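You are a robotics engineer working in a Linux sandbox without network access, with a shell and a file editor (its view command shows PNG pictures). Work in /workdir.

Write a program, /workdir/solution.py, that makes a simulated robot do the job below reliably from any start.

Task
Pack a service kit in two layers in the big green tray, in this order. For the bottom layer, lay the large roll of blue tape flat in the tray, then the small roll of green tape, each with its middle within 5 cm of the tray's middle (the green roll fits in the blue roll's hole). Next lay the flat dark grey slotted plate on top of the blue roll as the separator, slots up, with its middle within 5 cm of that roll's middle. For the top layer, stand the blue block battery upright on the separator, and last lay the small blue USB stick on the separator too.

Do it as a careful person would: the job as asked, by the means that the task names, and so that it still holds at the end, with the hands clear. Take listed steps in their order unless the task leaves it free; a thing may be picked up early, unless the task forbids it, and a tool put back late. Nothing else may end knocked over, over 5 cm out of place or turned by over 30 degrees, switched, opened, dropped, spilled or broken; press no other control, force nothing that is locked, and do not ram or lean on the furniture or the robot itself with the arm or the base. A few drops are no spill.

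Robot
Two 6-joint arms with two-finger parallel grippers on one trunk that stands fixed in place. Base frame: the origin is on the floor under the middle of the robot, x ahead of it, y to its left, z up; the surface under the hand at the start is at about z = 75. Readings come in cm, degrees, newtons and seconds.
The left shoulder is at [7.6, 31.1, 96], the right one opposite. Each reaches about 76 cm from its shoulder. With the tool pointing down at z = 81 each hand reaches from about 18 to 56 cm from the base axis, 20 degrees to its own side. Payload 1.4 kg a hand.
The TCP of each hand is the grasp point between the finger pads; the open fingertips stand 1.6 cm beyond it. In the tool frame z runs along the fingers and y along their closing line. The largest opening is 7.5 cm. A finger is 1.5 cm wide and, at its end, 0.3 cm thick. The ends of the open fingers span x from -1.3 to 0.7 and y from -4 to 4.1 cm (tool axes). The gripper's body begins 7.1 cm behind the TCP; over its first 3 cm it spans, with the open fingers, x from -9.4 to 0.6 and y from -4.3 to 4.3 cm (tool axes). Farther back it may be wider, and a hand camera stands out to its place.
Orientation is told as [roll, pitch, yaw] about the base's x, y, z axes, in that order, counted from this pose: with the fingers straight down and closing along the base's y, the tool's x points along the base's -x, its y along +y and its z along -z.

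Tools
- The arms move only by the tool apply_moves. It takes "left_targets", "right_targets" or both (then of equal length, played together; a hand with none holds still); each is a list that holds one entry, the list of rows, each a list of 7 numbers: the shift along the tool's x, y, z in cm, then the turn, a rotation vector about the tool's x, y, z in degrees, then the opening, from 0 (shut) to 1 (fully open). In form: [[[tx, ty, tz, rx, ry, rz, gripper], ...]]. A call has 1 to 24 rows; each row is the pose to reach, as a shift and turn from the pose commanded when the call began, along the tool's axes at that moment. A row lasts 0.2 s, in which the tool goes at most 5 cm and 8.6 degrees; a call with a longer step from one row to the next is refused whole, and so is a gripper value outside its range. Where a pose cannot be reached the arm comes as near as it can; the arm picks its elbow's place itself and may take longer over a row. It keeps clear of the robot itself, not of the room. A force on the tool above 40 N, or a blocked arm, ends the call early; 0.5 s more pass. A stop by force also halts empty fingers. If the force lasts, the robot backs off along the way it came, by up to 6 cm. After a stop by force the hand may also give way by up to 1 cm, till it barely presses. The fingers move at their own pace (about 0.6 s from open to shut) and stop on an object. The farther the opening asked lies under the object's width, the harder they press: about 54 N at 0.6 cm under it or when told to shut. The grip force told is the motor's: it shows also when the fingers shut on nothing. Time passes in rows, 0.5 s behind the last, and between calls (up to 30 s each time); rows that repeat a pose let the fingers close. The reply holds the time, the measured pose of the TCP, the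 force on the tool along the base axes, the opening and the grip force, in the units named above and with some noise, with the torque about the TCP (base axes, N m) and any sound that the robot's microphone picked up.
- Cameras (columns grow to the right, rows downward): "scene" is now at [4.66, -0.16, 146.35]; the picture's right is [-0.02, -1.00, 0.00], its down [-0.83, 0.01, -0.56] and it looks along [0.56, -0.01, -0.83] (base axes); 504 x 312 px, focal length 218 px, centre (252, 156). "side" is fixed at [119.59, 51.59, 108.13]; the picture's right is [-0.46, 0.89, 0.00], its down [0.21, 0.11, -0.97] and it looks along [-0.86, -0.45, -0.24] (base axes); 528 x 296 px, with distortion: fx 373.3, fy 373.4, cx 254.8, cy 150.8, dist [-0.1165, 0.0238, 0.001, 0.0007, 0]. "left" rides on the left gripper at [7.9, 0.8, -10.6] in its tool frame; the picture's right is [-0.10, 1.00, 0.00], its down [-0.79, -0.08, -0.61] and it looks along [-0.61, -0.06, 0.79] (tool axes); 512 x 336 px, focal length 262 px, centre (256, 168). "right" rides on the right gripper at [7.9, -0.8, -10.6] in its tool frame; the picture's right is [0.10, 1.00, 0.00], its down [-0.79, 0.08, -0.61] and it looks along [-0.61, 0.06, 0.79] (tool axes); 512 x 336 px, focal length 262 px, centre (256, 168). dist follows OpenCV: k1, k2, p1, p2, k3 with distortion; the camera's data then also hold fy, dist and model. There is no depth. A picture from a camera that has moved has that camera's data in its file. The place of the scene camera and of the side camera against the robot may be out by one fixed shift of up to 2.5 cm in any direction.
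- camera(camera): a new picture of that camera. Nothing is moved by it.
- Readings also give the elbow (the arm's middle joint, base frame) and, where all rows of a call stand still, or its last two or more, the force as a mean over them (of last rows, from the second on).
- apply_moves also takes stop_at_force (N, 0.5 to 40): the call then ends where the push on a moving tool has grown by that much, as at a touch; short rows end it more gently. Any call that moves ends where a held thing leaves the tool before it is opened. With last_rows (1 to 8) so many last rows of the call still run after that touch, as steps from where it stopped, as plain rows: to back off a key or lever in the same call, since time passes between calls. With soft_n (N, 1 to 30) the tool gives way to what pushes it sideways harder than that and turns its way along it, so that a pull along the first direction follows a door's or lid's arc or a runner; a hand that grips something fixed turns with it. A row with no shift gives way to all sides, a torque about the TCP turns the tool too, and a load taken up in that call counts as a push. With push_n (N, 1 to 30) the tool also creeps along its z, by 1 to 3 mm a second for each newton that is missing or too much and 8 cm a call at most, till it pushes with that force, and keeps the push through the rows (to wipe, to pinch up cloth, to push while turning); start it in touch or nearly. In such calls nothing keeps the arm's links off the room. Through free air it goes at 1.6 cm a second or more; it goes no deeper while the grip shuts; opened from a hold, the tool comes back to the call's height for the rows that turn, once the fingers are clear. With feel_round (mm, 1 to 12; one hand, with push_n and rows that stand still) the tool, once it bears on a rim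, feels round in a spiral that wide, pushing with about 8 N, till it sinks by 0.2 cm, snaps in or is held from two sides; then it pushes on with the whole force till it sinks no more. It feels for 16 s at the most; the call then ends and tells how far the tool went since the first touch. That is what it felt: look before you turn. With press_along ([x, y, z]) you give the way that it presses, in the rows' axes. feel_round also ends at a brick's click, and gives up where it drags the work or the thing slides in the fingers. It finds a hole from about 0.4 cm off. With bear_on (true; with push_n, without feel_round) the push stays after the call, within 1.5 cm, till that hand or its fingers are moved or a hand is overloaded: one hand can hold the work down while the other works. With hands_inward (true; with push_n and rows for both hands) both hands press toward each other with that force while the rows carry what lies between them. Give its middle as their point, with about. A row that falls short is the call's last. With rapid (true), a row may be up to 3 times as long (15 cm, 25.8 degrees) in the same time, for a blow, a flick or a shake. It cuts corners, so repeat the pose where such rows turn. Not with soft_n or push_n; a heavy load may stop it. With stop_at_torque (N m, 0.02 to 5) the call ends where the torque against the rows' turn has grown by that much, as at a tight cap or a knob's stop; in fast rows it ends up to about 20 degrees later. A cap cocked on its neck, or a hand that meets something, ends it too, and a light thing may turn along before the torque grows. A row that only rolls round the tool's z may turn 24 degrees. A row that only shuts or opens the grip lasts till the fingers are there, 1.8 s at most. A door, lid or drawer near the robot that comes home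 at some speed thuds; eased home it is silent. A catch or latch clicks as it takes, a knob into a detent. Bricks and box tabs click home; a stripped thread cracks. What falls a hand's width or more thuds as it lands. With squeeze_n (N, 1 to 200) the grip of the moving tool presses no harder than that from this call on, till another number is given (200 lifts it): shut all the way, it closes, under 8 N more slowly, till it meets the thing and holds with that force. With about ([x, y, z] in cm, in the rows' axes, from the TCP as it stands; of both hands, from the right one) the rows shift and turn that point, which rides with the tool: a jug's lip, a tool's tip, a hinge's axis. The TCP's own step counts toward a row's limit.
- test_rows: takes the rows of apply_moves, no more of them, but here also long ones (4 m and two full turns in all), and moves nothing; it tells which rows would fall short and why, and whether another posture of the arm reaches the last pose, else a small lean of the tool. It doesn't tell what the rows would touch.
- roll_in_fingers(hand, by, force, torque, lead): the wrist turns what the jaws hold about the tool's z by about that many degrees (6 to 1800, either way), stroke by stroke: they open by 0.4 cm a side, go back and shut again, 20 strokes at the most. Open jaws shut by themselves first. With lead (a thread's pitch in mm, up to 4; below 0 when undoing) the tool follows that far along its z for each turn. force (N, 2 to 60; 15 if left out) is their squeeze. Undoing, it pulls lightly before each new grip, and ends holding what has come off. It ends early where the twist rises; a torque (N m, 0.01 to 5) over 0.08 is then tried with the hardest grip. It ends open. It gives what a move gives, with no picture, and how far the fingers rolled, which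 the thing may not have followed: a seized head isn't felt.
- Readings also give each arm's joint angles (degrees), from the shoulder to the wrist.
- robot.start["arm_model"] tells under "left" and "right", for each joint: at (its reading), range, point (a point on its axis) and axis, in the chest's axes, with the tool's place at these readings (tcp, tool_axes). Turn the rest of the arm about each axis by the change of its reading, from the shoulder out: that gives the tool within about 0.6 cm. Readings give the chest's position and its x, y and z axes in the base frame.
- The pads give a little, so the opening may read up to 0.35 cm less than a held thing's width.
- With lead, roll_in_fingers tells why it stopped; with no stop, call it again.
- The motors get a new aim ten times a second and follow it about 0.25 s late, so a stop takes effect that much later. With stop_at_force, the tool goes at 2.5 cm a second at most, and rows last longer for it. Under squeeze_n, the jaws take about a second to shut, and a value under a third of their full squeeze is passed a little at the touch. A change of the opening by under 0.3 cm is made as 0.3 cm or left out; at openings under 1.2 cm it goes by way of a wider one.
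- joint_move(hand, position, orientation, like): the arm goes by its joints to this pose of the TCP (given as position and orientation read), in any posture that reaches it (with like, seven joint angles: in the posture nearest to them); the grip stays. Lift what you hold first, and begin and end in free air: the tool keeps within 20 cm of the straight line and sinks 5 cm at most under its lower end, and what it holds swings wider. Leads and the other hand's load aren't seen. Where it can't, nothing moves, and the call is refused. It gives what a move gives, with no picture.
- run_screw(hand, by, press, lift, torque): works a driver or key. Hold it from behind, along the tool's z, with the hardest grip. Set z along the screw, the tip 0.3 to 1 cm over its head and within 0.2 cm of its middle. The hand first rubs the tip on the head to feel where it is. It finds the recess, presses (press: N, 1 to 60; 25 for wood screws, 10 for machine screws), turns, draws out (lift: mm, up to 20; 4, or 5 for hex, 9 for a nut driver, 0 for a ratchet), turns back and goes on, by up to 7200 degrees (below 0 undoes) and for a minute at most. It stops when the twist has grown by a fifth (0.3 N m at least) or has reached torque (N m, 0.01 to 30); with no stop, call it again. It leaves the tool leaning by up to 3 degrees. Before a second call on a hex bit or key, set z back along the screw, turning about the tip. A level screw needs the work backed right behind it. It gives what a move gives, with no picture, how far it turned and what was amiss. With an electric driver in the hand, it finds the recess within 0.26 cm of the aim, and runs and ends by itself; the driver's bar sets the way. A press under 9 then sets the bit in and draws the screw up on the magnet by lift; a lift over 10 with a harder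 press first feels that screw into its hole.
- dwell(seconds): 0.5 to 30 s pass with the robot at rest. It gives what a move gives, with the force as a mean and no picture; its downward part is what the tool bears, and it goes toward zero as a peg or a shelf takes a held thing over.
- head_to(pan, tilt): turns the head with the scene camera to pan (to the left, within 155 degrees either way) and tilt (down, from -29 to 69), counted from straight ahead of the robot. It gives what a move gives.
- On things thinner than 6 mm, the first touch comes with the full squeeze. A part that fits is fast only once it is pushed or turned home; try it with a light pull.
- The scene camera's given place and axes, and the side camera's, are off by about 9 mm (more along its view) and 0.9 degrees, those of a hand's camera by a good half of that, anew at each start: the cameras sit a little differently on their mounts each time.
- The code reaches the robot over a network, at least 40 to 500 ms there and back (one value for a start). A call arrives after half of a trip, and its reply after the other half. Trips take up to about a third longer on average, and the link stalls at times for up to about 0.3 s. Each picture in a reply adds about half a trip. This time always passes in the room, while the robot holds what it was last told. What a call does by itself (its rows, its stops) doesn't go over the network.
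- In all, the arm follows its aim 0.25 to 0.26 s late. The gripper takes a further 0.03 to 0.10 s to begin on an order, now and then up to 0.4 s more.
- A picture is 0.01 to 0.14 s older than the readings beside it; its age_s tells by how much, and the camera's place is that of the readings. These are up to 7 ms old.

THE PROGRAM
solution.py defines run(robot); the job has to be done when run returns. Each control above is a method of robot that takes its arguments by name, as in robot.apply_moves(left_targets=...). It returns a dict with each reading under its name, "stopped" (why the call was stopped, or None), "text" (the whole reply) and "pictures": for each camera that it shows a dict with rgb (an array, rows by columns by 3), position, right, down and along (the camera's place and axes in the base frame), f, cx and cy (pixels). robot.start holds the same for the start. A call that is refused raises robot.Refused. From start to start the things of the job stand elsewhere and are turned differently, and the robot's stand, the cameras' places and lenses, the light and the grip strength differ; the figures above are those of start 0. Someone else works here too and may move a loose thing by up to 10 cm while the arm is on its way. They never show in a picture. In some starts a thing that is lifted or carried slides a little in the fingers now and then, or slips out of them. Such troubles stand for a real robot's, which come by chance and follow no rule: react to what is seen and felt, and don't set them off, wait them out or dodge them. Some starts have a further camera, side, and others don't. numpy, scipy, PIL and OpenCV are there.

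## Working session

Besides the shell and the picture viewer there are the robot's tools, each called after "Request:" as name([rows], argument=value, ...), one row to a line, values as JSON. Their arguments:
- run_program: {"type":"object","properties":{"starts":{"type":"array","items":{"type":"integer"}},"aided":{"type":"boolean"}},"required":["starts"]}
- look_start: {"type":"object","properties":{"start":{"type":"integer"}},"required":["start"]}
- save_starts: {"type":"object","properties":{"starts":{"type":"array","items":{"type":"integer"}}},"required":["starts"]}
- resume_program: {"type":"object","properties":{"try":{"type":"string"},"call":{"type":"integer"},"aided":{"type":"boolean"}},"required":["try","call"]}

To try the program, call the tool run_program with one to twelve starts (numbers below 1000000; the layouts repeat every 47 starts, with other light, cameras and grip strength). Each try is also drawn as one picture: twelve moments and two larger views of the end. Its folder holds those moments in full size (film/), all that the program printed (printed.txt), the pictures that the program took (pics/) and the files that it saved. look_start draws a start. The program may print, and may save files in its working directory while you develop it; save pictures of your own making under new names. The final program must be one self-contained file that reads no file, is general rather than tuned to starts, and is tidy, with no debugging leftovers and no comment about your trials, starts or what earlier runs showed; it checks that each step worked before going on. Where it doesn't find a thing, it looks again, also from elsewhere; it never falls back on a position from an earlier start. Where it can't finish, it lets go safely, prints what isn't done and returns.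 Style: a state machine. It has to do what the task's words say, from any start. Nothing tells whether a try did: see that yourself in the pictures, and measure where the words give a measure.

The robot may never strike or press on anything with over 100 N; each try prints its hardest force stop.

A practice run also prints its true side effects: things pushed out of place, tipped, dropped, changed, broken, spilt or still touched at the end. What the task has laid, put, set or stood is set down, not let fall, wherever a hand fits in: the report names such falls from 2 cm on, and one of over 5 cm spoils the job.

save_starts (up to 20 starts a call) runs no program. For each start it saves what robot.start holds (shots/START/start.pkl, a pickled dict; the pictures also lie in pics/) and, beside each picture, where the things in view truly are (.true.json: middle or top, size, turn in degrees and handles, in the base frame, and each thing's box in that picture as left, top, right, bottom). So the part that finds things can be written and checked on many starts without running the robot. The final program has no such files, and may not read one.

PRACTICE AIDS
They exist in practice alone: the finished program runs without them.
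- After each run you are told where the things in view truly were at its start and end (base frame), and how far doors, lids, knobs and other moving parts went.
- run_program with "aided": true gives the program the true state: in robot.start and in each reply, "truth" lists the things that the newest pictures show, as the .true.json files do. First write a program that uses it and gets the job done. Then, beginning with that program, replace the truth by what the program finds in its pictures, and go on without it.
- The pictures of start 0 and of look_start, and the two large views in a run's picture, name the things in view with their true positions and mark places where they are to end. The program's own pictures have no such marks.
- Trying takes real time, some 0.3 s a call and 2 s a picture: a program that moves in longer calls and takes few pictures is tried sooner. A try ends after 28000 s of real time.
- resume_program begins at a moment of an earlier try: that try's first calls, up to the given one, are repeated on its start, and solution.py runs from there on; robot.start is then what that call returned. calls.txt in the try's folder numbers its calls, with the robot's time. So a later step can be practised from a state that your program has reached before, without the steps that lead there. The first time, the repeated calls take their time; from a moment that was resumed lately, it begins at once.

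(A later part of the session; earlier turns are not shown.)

View /workdir/v/a.png

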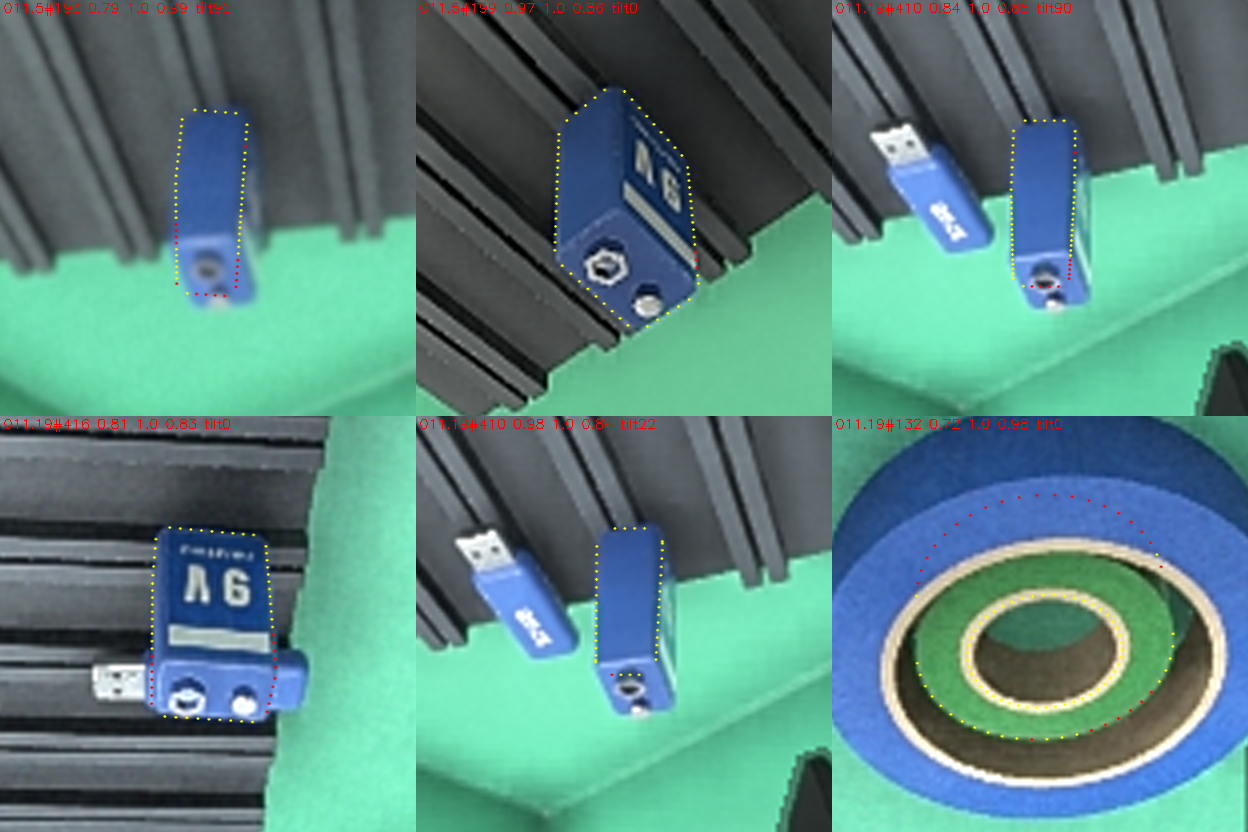

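```bash
cd /workdir && ls && wc -l src/*.py && cat build.sh && cat src/a_geometry.py src/b_vision.py
```

```text
build.sh
dev.py
devlib.py
ed.py
exp1.py
exp2.py
fake.py
lg.sh
mont.py
moved.py
old
pics
replay.py
runs
shots
solution.py
src
start0
t1.py
t10.py
t11.py
t12.py
t13.py
t14.py
t15.py
t16.py
t2.py
t3.py
t4.py
t5.py
t6.py
t7.py
t8.py
t9.py
tab.py
tab2.py
tch.py
tdn.py
v
  172 src/a_geometry.py
  175 src/b_vision.py
  312 src/c_shapes.py
  274 src/d_search.py
  191 src/e_arm.py
  113 src/f_plan.py
  274 src/g_job.py
   75 src/z_dev.py
 1586 total
#!/bin/bash
cd /workdir
if [ "$1" = final ]; then cat src/[a-y]_*.py > solution.py; else cat src/[a-z]_*.py $1 > solution.py; fi
python3 -c "import solution" && wc -l solution.py
"""Pack a service kit in two layers in the green tray.

Every thing is found roughly by its colour and then measured by fitting its edges in a hand
camera's picture. A planner picks the grip and the way by the arm's reach and by what stands
around. A state machine takes each thing through find, inspect, grasp, carry, set down and verify.
Lengths are in cm and angles in degrees; a pose is a 4 x 4 matrix.
"""
from copy import copy
from dataclasses import dataclass, field, replace
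from enum import Enum, auto
from itertools import product, takewhile

import cv2
import numpy as np
from scipy.linalg import block_diag
from scipy.spatial.transform import Rotation

# ------------------------------------------------------------------------------------ geometry

X, Y, Z = np.eye(3)
BENCH = 75.0
DOWN = np.diag([-1.0, 1.0, -1.0, 1.0])


def turn(axis, degrees):
    """Pose (or stack of poses) that turns about an axis through the origin."""
    vector = np.radians(degrees)[..., None] * np.asarray(axis, float)
    result = np.tile(np.eye(4), vector.shape[:-1] + (1, 1))
    result[..., :3, :3] = Rotation.from_rotvec(vector).as_matrix()
    return result


def shift(x=0.0, y=0.0, z=0.0):
    """Pose (or stack of poses) that only shifts."""
    vector = np.stack(np.broadcast_arrays(x, y, z), -1)
    result = np.tile(np.eye(4), vector.shape[:-1] + (1, 1))
    result[..., :3, 3] = vector
    return result


def inverse(pose):
    return np.linalg.inv(pose)


def apply(pose, points):
    """Points (n x 3) carried by a pose or by each of a stack of poses."""
    return np.asarray(points, float) @ np.swapaxes(pose[..., :3, :3], -1, -2) + pose[..., None, :3, 3]


def nudge(change, pivot):
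    """Pose that turns by change[:3] (a rotation vector) about a pivot, then shifts by change[3:]."""
    return shift(*(pivot + change[3:])) @ turn(change[:3], 1.0) @ shift(*-pivot)


def difference(start, end):
    """Rotation vector and shift, in the outer frame's axes, that lead from one pose to another."""
    rotation = Rotation.from_matrix(end[:3, :3] @ start[:3, :3].T).as_rotvec(degrees=True)
    return np.r_[rotation, end[:3, 3] - start[:3, 3]]


def length(vectors):
    return np.linalg.norm(vectors, axis=-1)


def unit(vectors):
    return vectors / np.maximum(length(vectors), 1e-9)[..., None]


def bearing(vectors):
    return np.degrees(np.arctan2(vectors[..., 1], vectors[..., 0]))


def wrap(degrees, period=360.0):
    return (degrees + period / 2) % period - period / 2


def tilt(pose):
    """Angle between the pose's z and the vertical."""
    return np.degrees(np.arccos(np.clip(pose[..., 2, 2], -1, 1)))


def upright_axis(pose):
    """The one of a pose's own axes, with its sign, that points up the most."""
    axis = np.eye(3)[abs(pose[2, :3]).argmax()]
    return axis * np.sign(axis @ pose[2, :3])


def levelled(pose):
    """A pose turned so that its most upright axis is vertical."""
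    rotation, _ = Rotation.align_vectors([Z], [pose[:3, :3] @ upright_axis(pose)])
    return nudge(np.r_[rotation.as_rotvec(degrees=True), 0, 0, 0], pose[:3, 3]) @ pose


def apart(first, second):
    """Level distance between two poses."""
    return length(first[..., :2, 3] - second[..., :2, 3])


def grid(*ranges):
    """All combinations of some ranges, as one array for each range."""
    return np.array(np.meshgrid(*ranges, indexing="ij"), float).reshape(len(ranges), -1)


def box_points(half, counts=(2, 2, 2)):
    return grid(*(np.linspace(-size, size, count) for size, count in zip(half, counts))).T


def box_frame(half, counts):
    """Points along the edges of a box."""
    points = box_points(half, counts)
    return points[np.isclose(abs(points), half).sum(1) > 1]


def circle(count):
    return turn(Z, np.arange(count) * 360 / count)[:, :3, 0]


def outside(excess):
    """Signed distance from a box, given how far points lie beyond its faces along each axis."""
    return length(np.maximum(excess, 0)) + np.minimum(excess.max(-1), 0)


def hand_pose(heading, lean):
    """Tool orientation with a level closing line whose fingers lean from down towards a heading."""
    return turn(Z, heading) @ turn(-Y, lean) @ DOWN


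# ---------------------------------------------------------------------------------- kinematics

MIRROR = {"left": -1.0, "right": 1.0}
ARM_BASE = {"left": np.array([6.0, 30.0, 96.0]), "right": np.array([6.0, -30.0, 96.0])}
JOINT_RANGE = np.array([[-100, 75], [-88, 118], [2, 160], [-88, 88], [2, 178], [-118, 118]])
SHOULDER_OFFSET, UPPER_ARM, FOREARM, ELBOW_OFFSET = 2.0, 26.4, 25.22, 13.76
WRIST_LINK, HAND_LINK, FINGER_OFFSET = 7.39, 16.64, 4.4


def joints_for(side, tools):
    """Joint angles for tool poses, and the reach that is left over (below 0: out of reach)."""
    mirror = MIRROR[side]
    x, y, z, place = (tools[..., :3, k] for k in range(4))
    wrist = place - HAND_LINK * z - FINGER_OFFSET * x - ARM_BASE[side]
    outward = unit(wrist * [1, 1, 0])
    pitch = np.arctan2((z * outward).sum(-1), z[..., 2]) % (2 * np.pi)
    far = (wrist * outward).sum(-1) - SHOULDER_OFFSET - WRIST_LINK * np.sin(pitch)
    high = wrist[..., 2] - WRIST_LINK * np.cos(pitch)
    cosine = (far ** 2 + high ** 2 - UPPER_ARM ** 2 - FOREARM ** 2) / (2 * UPPER_ARM * FOREARM)
    bend = np.arccos(np.clip(cosine, -1, 1))
    shoulder = np.arctan2(far, high) - np.arctan2(FOREARM * np.sin(bend), UPPER_ARM + FOREARM * np.cos(bend))
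    elbow = bend + np.radians(ELBOW_OFFSET)
    hinge = np.sin(pitch)[..., None] * Z - np.cos(pitch)[..., None] * outward
    sideways = np.arcsin(np.clip((z * np.cross(Z, outward)).sum(-1), -1, 1))
    roll = np.arctan2((hinge * y).sum(-1), -(hinge * x).sum(-1))
    angles = [mirror * np.radians(bearing(wrist)), shoulder, elbow, pitch - shoulder - elbow,
              np.pi / 2 - mirror * sideways, mirror * roll]
    return np.degrees(np.stack(angles, -1)), UPPER_ARM + FOREARM - np.hypot(far, high)


def tool_at(side, joints):
    """Tool poses for joint angles."""
    mirror = MIRROR[side]
    base, shoulder, elbow, pitch, sideways, roll = np.moveaxis(joints, -1, 0)
    return (shift(*ARM_BASE[side]) @ turn(Z, mirror * base) @ shift(x=SHOULDER_OFFSET)
            @ turn(Y, shoulder) @ shift(z=UPPER_ARM) @ turn(Y, elbow - ELBOW_OFFSET) @ shift(z=FOREARM)
            @ turn(Y, pitch + ELBOW_OFFSET) @ shift(z=WRIST_LINK) @ turn(X, mirror * (sideways - 90))
            @ turn(Z, mirror * roll) @ shift(FINGER_OFFSET, 0, HAND_LINK))


def jacobian(side, tool):
    """Turn and shift of the tool for one degree of each joint."""
    joints = joints_for(side, tool)[0]
    start = tool_at(side, joints)
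    return 10 * np.array([difference(start, moved) for moved in tool_at(side, joints + 0.1 * np.eye(6))]).T


# -------------------------------------------------------------------------------- edge fitting

BRIGHT = np.array([0.3, 0.5, 0.2])
RED = np.array([1.0, 0.0, 0.0])
BLUISH = np.array([0.0, -1.0, 1.0])
YELLOWISH = np.array([0.5, 0.5, -1.0])
GREENISH = np.array([-0.7, 1.0, 0.0])
REACHES = np.array([28, 20, 14, 10, 7, 5, 3, 3, 2])  # how many pixels away an edge is sought, round by round


class Calibration:
    """What is known of the errors in a camera's told pose: their values and covariance."""

    def __init__(self, spread, drift=0.0):
        self.errors = np.zeros(len(spread))
        self.doubt = np.diag(np.square(spread))
        self.drift = np.eye(len(spread)) * np.square(drift)


class View:
    """A picture with its camera's pose. The effect maps calibration errors to a nudge of it."""

    def __init__(self, picture, camera, calibration, effect=np.eye(6), pivot=None):
        self.rgb = np.asarray(picture["rgb"], np.float32)
        self.focal = picture["f"]
        self.centre = np.array([picture["cx"], picture["cy"]]) - 0.5
        self.clear = np.ones(self.rgb.shape[:2], np.uint8)
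        self.camera, self.calibration, self.effect = camera, calibration, effect
        self.pivot = camera[:3, 3] if pivot is None else pivot
        self.doubt = calibration.doubt + calibration.drift

    def copy(self):
        view = copy(self)
        view.clear = self.clear.copy()
        return view

    def depth(self, points):
        return (points - self.camera[:3, 3]) @ self.camera[:3, 2]

    def project(self, points):
        local = (points - self.camera[:3, 3]) @ self.camera[:3, :3]
        pixels = local[..., :2] / np.maximum(local[..., 2:], 1e-3) * self.focal + self.centre
        return np.clip(pixels, -2e4, 2e4)

    def colours(self, points):
        """The picture's colours at a stack of sets of points."""
        return sample(self.rgb, self.project(points))

    def covered(self, points, border=2):
        """The pixels that the hull of some points covers."""
        mask, pixels = np.zeros_like(self.clear), self.project(points[self.depth(points) > 0.5])
        if len(pixels):
            hull = cv2.convexHull(pixels.round().astype(np.int32))
            cv2.polylines(cv2.fillConvexPoly(mask, hull, 1), [hull], True, 1, 2 * border)
        return mask > 0

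    def hide(self, points, border=2):
        self.clear[self.covered(points, border)] = 0

    def learn(self, result):
        """Take over what a trusted fit tells about the camera."""
        self.camera = result.camera
        self.calibration.errors += result.errors
        self.calibration.doubt = self.doubt = result.doubt


def sample(image, pixels, way=cv2.INTER_LINEAR):
    return cv2.remap(image, np.float32(pixels), None, way)


def edge(points, along, across, colour, width=0.0):
    """Edge samples. Without a width the colour steps up towards across; with one it is a stripe."""
    columns = [np.broadcast_to(part, points.shape) for part in (points, along, across, colour)]
    return np.hstack(columns + [np.full((len(points), 1), width)])


def straight_edge(start, end, across, colour, width=0.0, spacing=0.8):
    start, end = np.asarray(start, float), np.asarray(end, float)
    count = max(2, int(length(end - start) / spacing + 0.3))
    points = start + (end - start) * ((np.arange(count) + 0.5) / count)[:, None]
    return edge(points, unit(end - start), across, colour, width)


def match_edges(view, edges, pose, reach):
    """Search across each edge sample for its place in the picture.

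    Gives for the samples in view: their places, how their pixel offsets grow with a shift of the
    place, the offsets found and whether anything was found.
    """
    points = apply(pose, edges[:, :3])
    pixels = view.project(points)
    along = unit(view.project(points + 0.01 * edges[:, 3:6] @ pose[:3, :3].T) - pixels)
    normal = along[:, ::-1] * [1, -1]
    slope = np.stack([((view.project(points + 0.01 * axis) - pixels) * normal).sum(1) for axis in (X, Y, Z)], 1) * 100
    scale = (slope * (edges[:, 6:9] @ pose[:3, :3].T)).sum(1)
    normal, slope = normal * np.sign(scale)[:, None], slope * np.sign(scale)[:, None]
    ends = pixels[:, None] + np.array([-2.0, 0.0, 2.0])[:, None] * normal[:, None]
    seen = sample(view.clear, ends, cv2.INTER_NEAREST).all(1) & (view.depth(points) > 2)

    half = np.clip(np.round(abs(scale) * edges[:, 12]), 1, 12).astype(int)[:, None]
    stripe = edges[:, 12:13] > 0
    flank, span = 3, int(2 * reach) + 1
    steps = (np.arange(-span - 16, span + 16) + 0.5) / 2
    lines = pixels[:, None] + steps[:, None] * normal[:, None]
    colours = sum(sample(view.rgb, lines + k * along[:, None]) for k in (-1.2, 0, 1.2)) / 3
    total = np.pad((colours * edges[:, None, 9:12]).sum(2).cumsum(1), ((0, 0), (1, 0)))
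    middle = np.tile(np.arange(16, 2 * span + 17), (len(edges), 1))

    def mean(first, last):
        sums = np.take_along_axis(total, middle + last, 1) - np.take_along_axis(total, middle + first, 1)
        return sums / (last - first)

    before, inside, after = mean(-half - flank, -half), mean(-half, half), mean(half, half + flank)
    response = np.where(stripe, inside - (before + after) / 2, mean(0, flank) - mean(-flank, 0))
    response /= colours.mean((1, 2))[:, None] + 10
    open_line = cv2.erode(sample(view.clear, lines, cv2.INTER_NEAREST), np.ones((1, 7), np.uint8))
    usable = (~stripe | (inside > np.maximum(before, after))) & (np.take_along_axis(open_line, middle, 1) > 0)
    left, peak, right = response[:, :-2], response[:, 1:-1], response[:, 2:]
    offsets = np.arange(1 - span, span) / 2
    merit = peak * ((peak >= left) & (peak > right) & usable[:, 1:-1]) * np.exp(-0.7 * (offsets / reach) ** 2)
    best = np.arange(len(edges)), merit.argmax(1)
    curve = np.maximum(2 * peak[best] - left[best] - right[best], 1e-9)
    offset = offsets[best[1]] + np.clip((right[best] - left[best]) / curve, -1, 1) / 4
    return points[seen], slope[seen], offset[seen], (merit[best] > 0.03)[seen]


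@dataclass
class Fit:
    """A shape's pose as a picture shows it, and what follows from it for the camera."""
    pose: np.ndarray
    support: float  # share of the edges in view that lie where they should
    seen: float  # share of the edges that are in view
    camera: np.ndarray
    errors: np.ndarray
    doubt: np.ndarray


@dataclass(frozen=True)
class Standard:
    """The least that a fit has to show. Its merit counts the colours as well as the edges."""
    support: float
    seen: float
    merit: float


STRICT, LENIENT, IN_HAND = Standard(0.75, 0.75, 1.1), Standard(0.65, 0.3, 0.65), Standard(0.65, 0.15, 0.6)


def fit(view, shape, guess, spread, calibrate=True):
    """Fit a shape, and with calibrate also the camera, to the edges in the picture.

    The spread holds the expected errors of the guess: turn and shift along the outer frame's axes.
    """
    count = len(view.doubt)
    prior = block_diag(inverse(view.doubt), np.diag(np.maximum(spread, 1e-3) ** -2.0))
    trial, pose, change = copy(view), guess, np.zeros(count + 6)
    widest = max(10, 1.2 * shape.step * view.focal / view.depth(guess[:3, 3]))
    for reach in REACHES[REACHES <= widest]:
        edges = shape.edges((inverse(pose) @ trial.camera)[:3, 3], reach <= 3)
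        points, slope, offset, found = match_edges(trial, edges, pose, reach)
        by_camera, by_shape = (np.c_[np.radians(np.cross(points - pivot, slope)), slope]
                               for pivot in (view.pivot, pose[:3, 3]))
        rows = np.c_[-by_camera @ view.effect * calibrate, by_shape]
        step = np.zeros(len(change))
        for tolerance in np.geomspace(reach, max(0.7, reach / 5), 5):
            weighted = rows.T * found * 0.7 / (1 + ((offset - rows @ step) / tolerance) ** 2)
            doubt = inverse(weighted @ rows + prior)
            step = doubt @ (weighted @ offset - prior @ change)
        change += step
        trial.camera = nudge(view.effect @ change[:count], view.pivot) @ view.camera
        pose = nudge(change[count:], guess[:3, 3]) @ guess
    support = (found & (abs(offset) < 1 + 0.05 * length(slope))).sum() / max(len(points), 8)
    return Fit(pose, support, len(points) / len(edges), trial.camera, change[:count], doubt[:count, :count])
```

```bash
cd /workdir && cat src/c_shapes.py
```

```text
# -------------------------------------------------------------------------------------- shapes

FULL_OPENING, FINGERTIP = 7.5, 1.48
# One finger in the tool frame, y counted outwards from its pad.
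FINGER_FRONT = np.array([[0.7, 0.2, 1.35], [0.7, 0.72, -1.4], [0.7, 2.37, -5.3], [0.6, 2.6, -6.6]])
FINGER_BACK = np.array([[0.55, 0.0, 1.48], [-0.68, 0.0, 1.48], [-4.42, 0.1, -3.3], [-8.0, 0.1, -6.6]])
FINGER_APEX, FINGER_WEDGE = np.array([0.7, 0.0, 3.25]), 38.0
GRIPPER_BODY = box_frame([5, 4.5, 1.5], (8, 7, 2)) + [-4.4, 0, -8.6]
LEANS = np.r_[-35:40:5, 40:66:2.5]


def finger_points(outline, opening, sign):
    return (outline + np.asarray(opening)[..., None, None] * Y / 2) * [1, sign, 1]


def pinch(point, heading, lean, depth):
    """Tool poses whose wedge-shaped fingers are centred on a point and end some depth below it."""
    angle = np.radians(lean)
    to_apex = depth + 1.77 * np.cos(angle) + np.minimum(1.38 * np.sin(angle), 0)
    ahead = to_apex * np.tan(np.radians(np.clip([lean, lean - FINGER_WEDGE], -55, 55))).mean(0)
    return shift(*point) @ turn(Z, heading) @ shift(ahead, 0, -to_apex) @ hand_pose(0, lean) @ shift(*-FINGER_APEX)


@dataclass
class Grips:
    """Ways to grip a thing; indexing gives one of them."""
    approach: np.ndarray  # the tool in the thing's frame before the fingers close
    hold: np.ndarray  # and once they have squared the thing up
    width: np.ndarray
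    opening: np.ndarray
    depth: np.ndarray
    cost: np.ndarray

    def __getitem__(self, index):
        return Grips(*(values[index] if np.ndim(values) else values for values in vars(self).values()))


class Fingers:
    """The outline of the open fingers, by which a hand camera's place on its mount is measured."""
    step = 1.5

    def __init__(self, opening):
        self.opening = opening

    def edges(self, eye, fine):
        parts = []
        for sign in (-1, 1):
            front, back = (finger_points(line, self.opening, sign) for line in (FINGER_FRONT, FINGER_BACK))
            for k, spacing in enumerate((0.15, 0.4)):
                parts.append(straight_edge(front[k], front[k + 1], sign * Y, BRIGHT, spacing=spacing))
                parts.append(straight_edge(back[k], back[k + 1], Z - X, BRIGHT, spacing=spacing))
        return np.vstack(parts)


def ramp(values, zero, one):
    return np.clip((values - zero) / (one - zero), 0, 1)


def hues(rgb):
    """Logarithms of red and of blue against green."""
    red, green, blue = np.moveaxis(np.log(rgb + 8), -1, 0)
    return red - green, blue - green


class Shape:
    """A thing's form, about its middle.

    A shape has: half (half its size), probes (points that show its colour), hull (points of its
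    outline), solid (points over which a fingertip can press), evidence(rgb) (how well each pixel
    has its colour), edges(eye, fine) and grips(pose).
    """
    yaws = np.zeros(1)  # the turns and the step at which it is searched for
    step = 0.5
    attitudes = np.eye(4)[None]  # the ways it can rest, the right one first
    large = True  # whether the head's camera can measure it, and other things can lie on it
    thin = False  # whether the fingertips have to feel their way down beside it
    standard = LENIENT  # what a fit needs to be believed

    def resting(self, attitude, yaw):
        """Its pose on a level surface through the origin."""
        return shift(z=abs(attitude[2, :3]) @ self.half) @ turn(Z, yaw) @ attitude

    def distance(self, points):
        return outside(abs(points) - self.half)

    def top(self, points):
        """Height of the surface that it offers under each point."""
        return np.where(self.distance(points * [1, 1, 0]) < 0, self.half[2], -np.inf)

    def has_tint(self, rgb):
        """Whether colours seen from close by may be its own."""
        return True

    def likenesses(self, pose):
        """The poses in which it has the same outline."""
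        return pose @ turn(Z, np.array([0, 180]))

    def right_way_round(self, view, pose):
        return pose


class Tray(Shape):
    half = np.array([20.35, 15.35, 3.5])
    wall, floor = 0.7, -3.1
    yaws, step = np.arange(0.0, 180, 6), 2.0
    probes = np.clip(1.5 * circle(30), -1, 1) * [16, 11, 0] + Z * floor
    hull = box_points(half)

    def distance(self, points):
        beyond = (abs(points[..., :2]) - self.half[:2]).max(-1)
        return outside(np.stack([np.maximum(beyond, -beyond - self.wall), abs(points[..., 2]) - self.half[2]], -1))

    def top(self, points):
        return np.where((abs(points[..., :2]) < self.half[:2] - self.wall).all(-1), self.floor, -np.inf)

    def walls_between(self, first, second):
        """Points of each wall that has two points on its different sides."""
        walls = [(sign * out, out @ self.half - self.wall / 2) for out, sign in product((X, Y), (-1, 1))]
        return [box_points(self.half - abs(out) * far, (12, 12, 4)) + out * far
                for out, far in walls if (first @ out > far) != (second @ out > far)]

    def evidence(self, rgb):
        green = rgb[..., 1] - rgb[..., 0]
        return ramp(green / np.median(np.append(green[green > 30], 30)), 0.85, 1.4)

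    def edges(self, eye, fine):
        parts = []
        for (out, along), sign in product(((X, Y), (Y, X)), (-1, 1)):
            middle, reach = (sign * out + Z) * self.half, along * (self.half - 1.5)
            parts.append(straight_edge(middle - reach, middle + reach, -sign * out, GREENISH, spacing=1.2))
            if sign * out @ (middle - eye) > 4:
                middle = middle - sign * out * self.wall - 0.1 * Z
                parts.append(straight_edge(middle - reach, middle + reach, sign * out, BRIGHT, spacing=1.2))
        return np.vstack(parts)


def blue_evidence(rgb):
    return ramp(hues(rgb)[1], 0.08, 0.28)


def is_green(rgb):
    return (hues(rgb)[0] < -0.2) & (blue_evidence(rgb) < 0.5)


def lime_evidence(rgb):
    red, blue = hues(rgb)
    return ramp(red - blue, -0.27, -0.12) * ramp(red, -0.15, -0.3) * ramp(blue, -0.15, -0.3)


class Roll(Shape):
    core = 0.3

    def __init__(self, radius, hole, height, colour, evidence):
        self.radius, self.hole, self.colour, self.evidence = radius, hole, colour, evidence
        self.half = np.array([radius, radius, height / 2])
        self.wall, self.midwall = radius - hole, (radius + hole) / 2
        self.probes = self.solid = circle(16) * (self.midwall + self.core / 2) + Z * self.half
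        self.hull = np.vstack([circle(16) * radius + sign * Z * self.half for sign in (-1, 1)])

    def distance(self, points):
        across = abs(length(points[..., :2]) - self.midwall) - self.wall / 2
        return outside(np.stack([across, abs(points[..., 2]) - self.half[2]], -1))

    def likenesses(self, pose):
        return pose @ turn(Z, np.arange(360))

    def edges(self, eye, fine):
        out = circle(48)
        along, top = np.cross(Z, out), Z * self.half
        outline = out * (self.radius - 0.03) + np.where((out @ eye > self.radius)[:, None], -top, top)
        return np.vstack([edge(out * (self.hole + self.core / 2) + top, along, out, RED, self.core),
                          edge(outline, along, -out, self.colour)])

    def grips(self, pose):
        """By the wall, with one finger in the hole."""
        heading, sign, lean = grid(np.arange(0, 360, 15), (-1, 1), LEANS)
        depth = 2 * self.half[2] - 0.7
        tools = turn(Z, heading) @ pinch((0, sign * self.midwall, self.half[2]), 0, lean, depth)
        return Grips(tools, tools, self.wall, self.wall + min(self.hole - 0.1, 2.6), depth, abs(lean - 15) / 20)


class Plate(Shape):
    """The separator: a thin base with pairs of ribs along its x, each pair with a slot between."""
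    half = np.array([6.03, 11.28, 0.5])
    base, rib_half, slot = -0.25, 0.65, 0.27
    ribs = 3.5 * (np.arange(6) - 2.5)
    yaws, step = np.arange(0.0, 180, 7.5), 1.2
    probes = solid = box_points([5, 10, 0], (4, 7, 1))
    hull = box_points(half, (4, 7, 2))
    thin = True

    def evidence(self, rgb):
        red, blue = hues(rgb)
        return ramp(abs(red), 0.3, 0.18) * ramp(abs(blue), 0.25, 0.16) * ramp(rgb[..., 1], 185, 150)

    def blocks(self, eye, points):
        """Whether the lines of sight through some points meet the plate."""
        heights = np.linspace(-self.half[2], self.half[2], 13)[:, None]
        x, y, z = np.moveaxis(eye + (points - eye) * ((heights - eye[2]) / (points[:, 2] - eye[2]))[..., None], -1, 0)
        in_rib = abs(y[..., None] - self.ribs).min(-1) < self.rib_half
        return ((abs(x) < self.half[0]) & (abs(y) < self.half[1]) & (in_rib | (z <= self.base))).any(0)

    def edges(self, eye, fine):
        wide, long, top = self.half
        outline, inner = [], []
        for sign in (-1, 1):
            side, end = X * sign * wide, Y * sign * long
            for level in (Z * (0.05 - top), Z * self.base):
                outline.append(straight_edge(end + level - side, end + level + side, sign * Y, GREENISH))
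                outline.append(straight_edge(side + level - end, side + level + end, sign * X, GREENISH, spacing=0.45))
            for rib in self.ribs:
                first, last = (side + [0, rib + way * self.rib_half, top] for way in (-1, 1))
                outline.append(straight_edge(first, last, sign * X, GREENISH, spacing=0.45))
                facing = np.sign(eye[1] - rib)
                corner = last if facing > 0 else first
                outline.append(straight_edge(corner, corner - Z * 0.6, sign * X, GREENISH))
        for rib in self.ribs if fine else ():
            facing = np.sign(eye[1] - rib) * (abs(eye[1] - rib) > 0.5 * eye[2])
            middle = np.array([0, rib + facing * self.rib_half, top])
            look = (-facing * Y, BRIGHT) if facing else (Y, -BRIGHT, self.slot)
            inner.append(straight_edge(middle - wide * X, middle + wide * X, *look))
        outline = np.vstack(outline)
        return np.vstack([outline[~self.blocks(eye, outline[:, :3] + 0.12 * outline[:, 6:9])]] + inner)

    def grips(self, pose):
        """Across the two middle pairs of ribs."""
        heading, lean = grid((0, 180), LEANS)
        tools = pinch((0, 0, self.half[2]), heading, lean, 0.7)
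        return Grips(tools, tools, 4.8, 6.7, 0.7, abs(lean) / 10)


class Block(Shape):
    """A blue body with rounded edges and with metal parts at one end."""
    yaws, step = np.arange(0.0, 180, 20), 0.4
    large = False
    standard = STRICT

    def __init__(self):
        self.middle = self.body - self.half
        self.evidence = blue_evidence
        self.probes = box_points(self.body - 0.35, (3, 3, 3)) + self.middle
        self.hull = box_points(self.body) + self.middle
        self.solid = self.middle[None]

    def likenesses(self, pose):
        return pose @ shift(*self.middle) @ turn(upright_axis(pose), np.array([0, 180])) @ shift(*-self.middle)

    def edges(self, eye, fine):
        parts = []
        for k, first, second in product(range(3), (-1, 1), (-1, 1)):
            along, one, other = np.roll(np.eye(3), k, 0) * [[1], [first], [second]]
            inner = self.body - self.rounding
            middle = self.middle + (one + other) * inner
            if (one @ (eye - middle) > 0) != (other @ (eye - middle) > 0):
                out = unit(np.cross(along, eye - middle))
                out *= np.sign(out @ (one + other))
                middle = middle + self.rounding * out
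                parts.append(straight_edge(middle - along * inner, middle + along * inner, -out, BLUISH, spacing=0.25))
        return np.vstack(parts)

    def grips(self, pose):
        """Across two upright faces, if need be off the middle or askew, so that closing turns it square."""
        rest = SQUARE_TURNS[(SQUARE_TURNS[:, 2, :3] @ pose[2, :3]).argmax()]
        half = abs(rest[:3, :3]) @ self.half
        heading, skew, lean, play, off = grid((0, 90, 180, 270), np.arange(-48, 49, 12), LEANS, (1.3, 2.6), (-1, 0, 1))
        across, along = (np.where(heading % 180, half[k], half[1 - k]) for k in (0, 1))
        opening = 2 * (across * np.cos(np.radians(skew)) + along * np.sin(np.radians(abs(skew)))) + play
        depth = 2 * half[2] if self.thin else min(2 * half[2] - 0.4, 2.8)
        ahead = turn(Z, heading)[:, :3, 0]
        points = Z * half + ahead * (off + ahead @ rest[:3, :3] @ self.middle)[:, None]
        approach, hold = (inverse(rest) @ pinch(points.T, way, lean, depth) for way in (heading + skew, heading))
        limit = 0.7 * np.degrees(np.arctan2(along, across)) + 2
        cost = abs(lean - 15) / 20 + 2.5 * (skew / limit) ** 2 + (play < 2) + 0.4 * across + 0.7 * abs(off)
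        grips = Grips(approach, hold, 2 * across, np.minimum(opening, FULL_OPENING), depth, cost)
        return grips[(abs(skew) < limit) & (abs(off) < along - 0.7)]


class Battery(Block):
    half, body, rounding = np.array([1.3, 0.85, 2.4]), np.array([1.3, 0.85, 2.28]), 0.18
    attitudes = np.array([np.eye(4), turn(X, 90), turn(X, 90) @ turn(Z, 90)])

    def right_way_round(self, view, pose):
        """When it lies, the end that faces the camera is plain unless it has the terminals."""
        if tilt(pose) < 45:
            return pose
        facing, averted = sorted(self.likenesses(pose), key=lambda way: -(inverse(way) @ view.camera)[2, 3])
        end = box_points([0.9, 0.4, 0], (7, 3, 1)) + self.middle + Z * self.body
        blue = view.colours(apply(facing[None], end)) @ BLUISH
        return facing if blue.std() > 0.18 * blue.mean() else averted


class Stick(Block):
    half, body, rounding = np.array([2.9, 0.88, 0.45]), np.array([2.2, 0.88, 0.45]), 0.35
    thin = True

    def has_tint(self, rgb):
        """Its blue leans to violet, not to cyan."""
        return np.median(sum(hues(rgb))) > -0.06

    def right_way_round(self, view, pose):
        """The plug is at the end where the picture is paler."""
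        poses, plug = self.likenesses(pose), box_points([0.5, 0.45, 0], (5, 5, 1)) + [2.25, 0, 0.22]
        colours = view.colours(apply(poses, plug))
        return poses[(2 * colours.min(2) - colours.max(2)).sum(1).argmax()]


SQUARE_TURNS = turn(Rotation.create_group("O").as_rotvec(degrees=True), 1.0)
TRAY, PLATE, BATTERY, STICK = Tray(), Plate(), Battery(), Stick()
BLUE_ROLL = Roll(5.6, 3.8, 2.5, BLUISH, blue_evidence)
GREEN_ROLL = Roll(3.1, 1.7, 1.9, YELLOWISH, lime_evidence)
```

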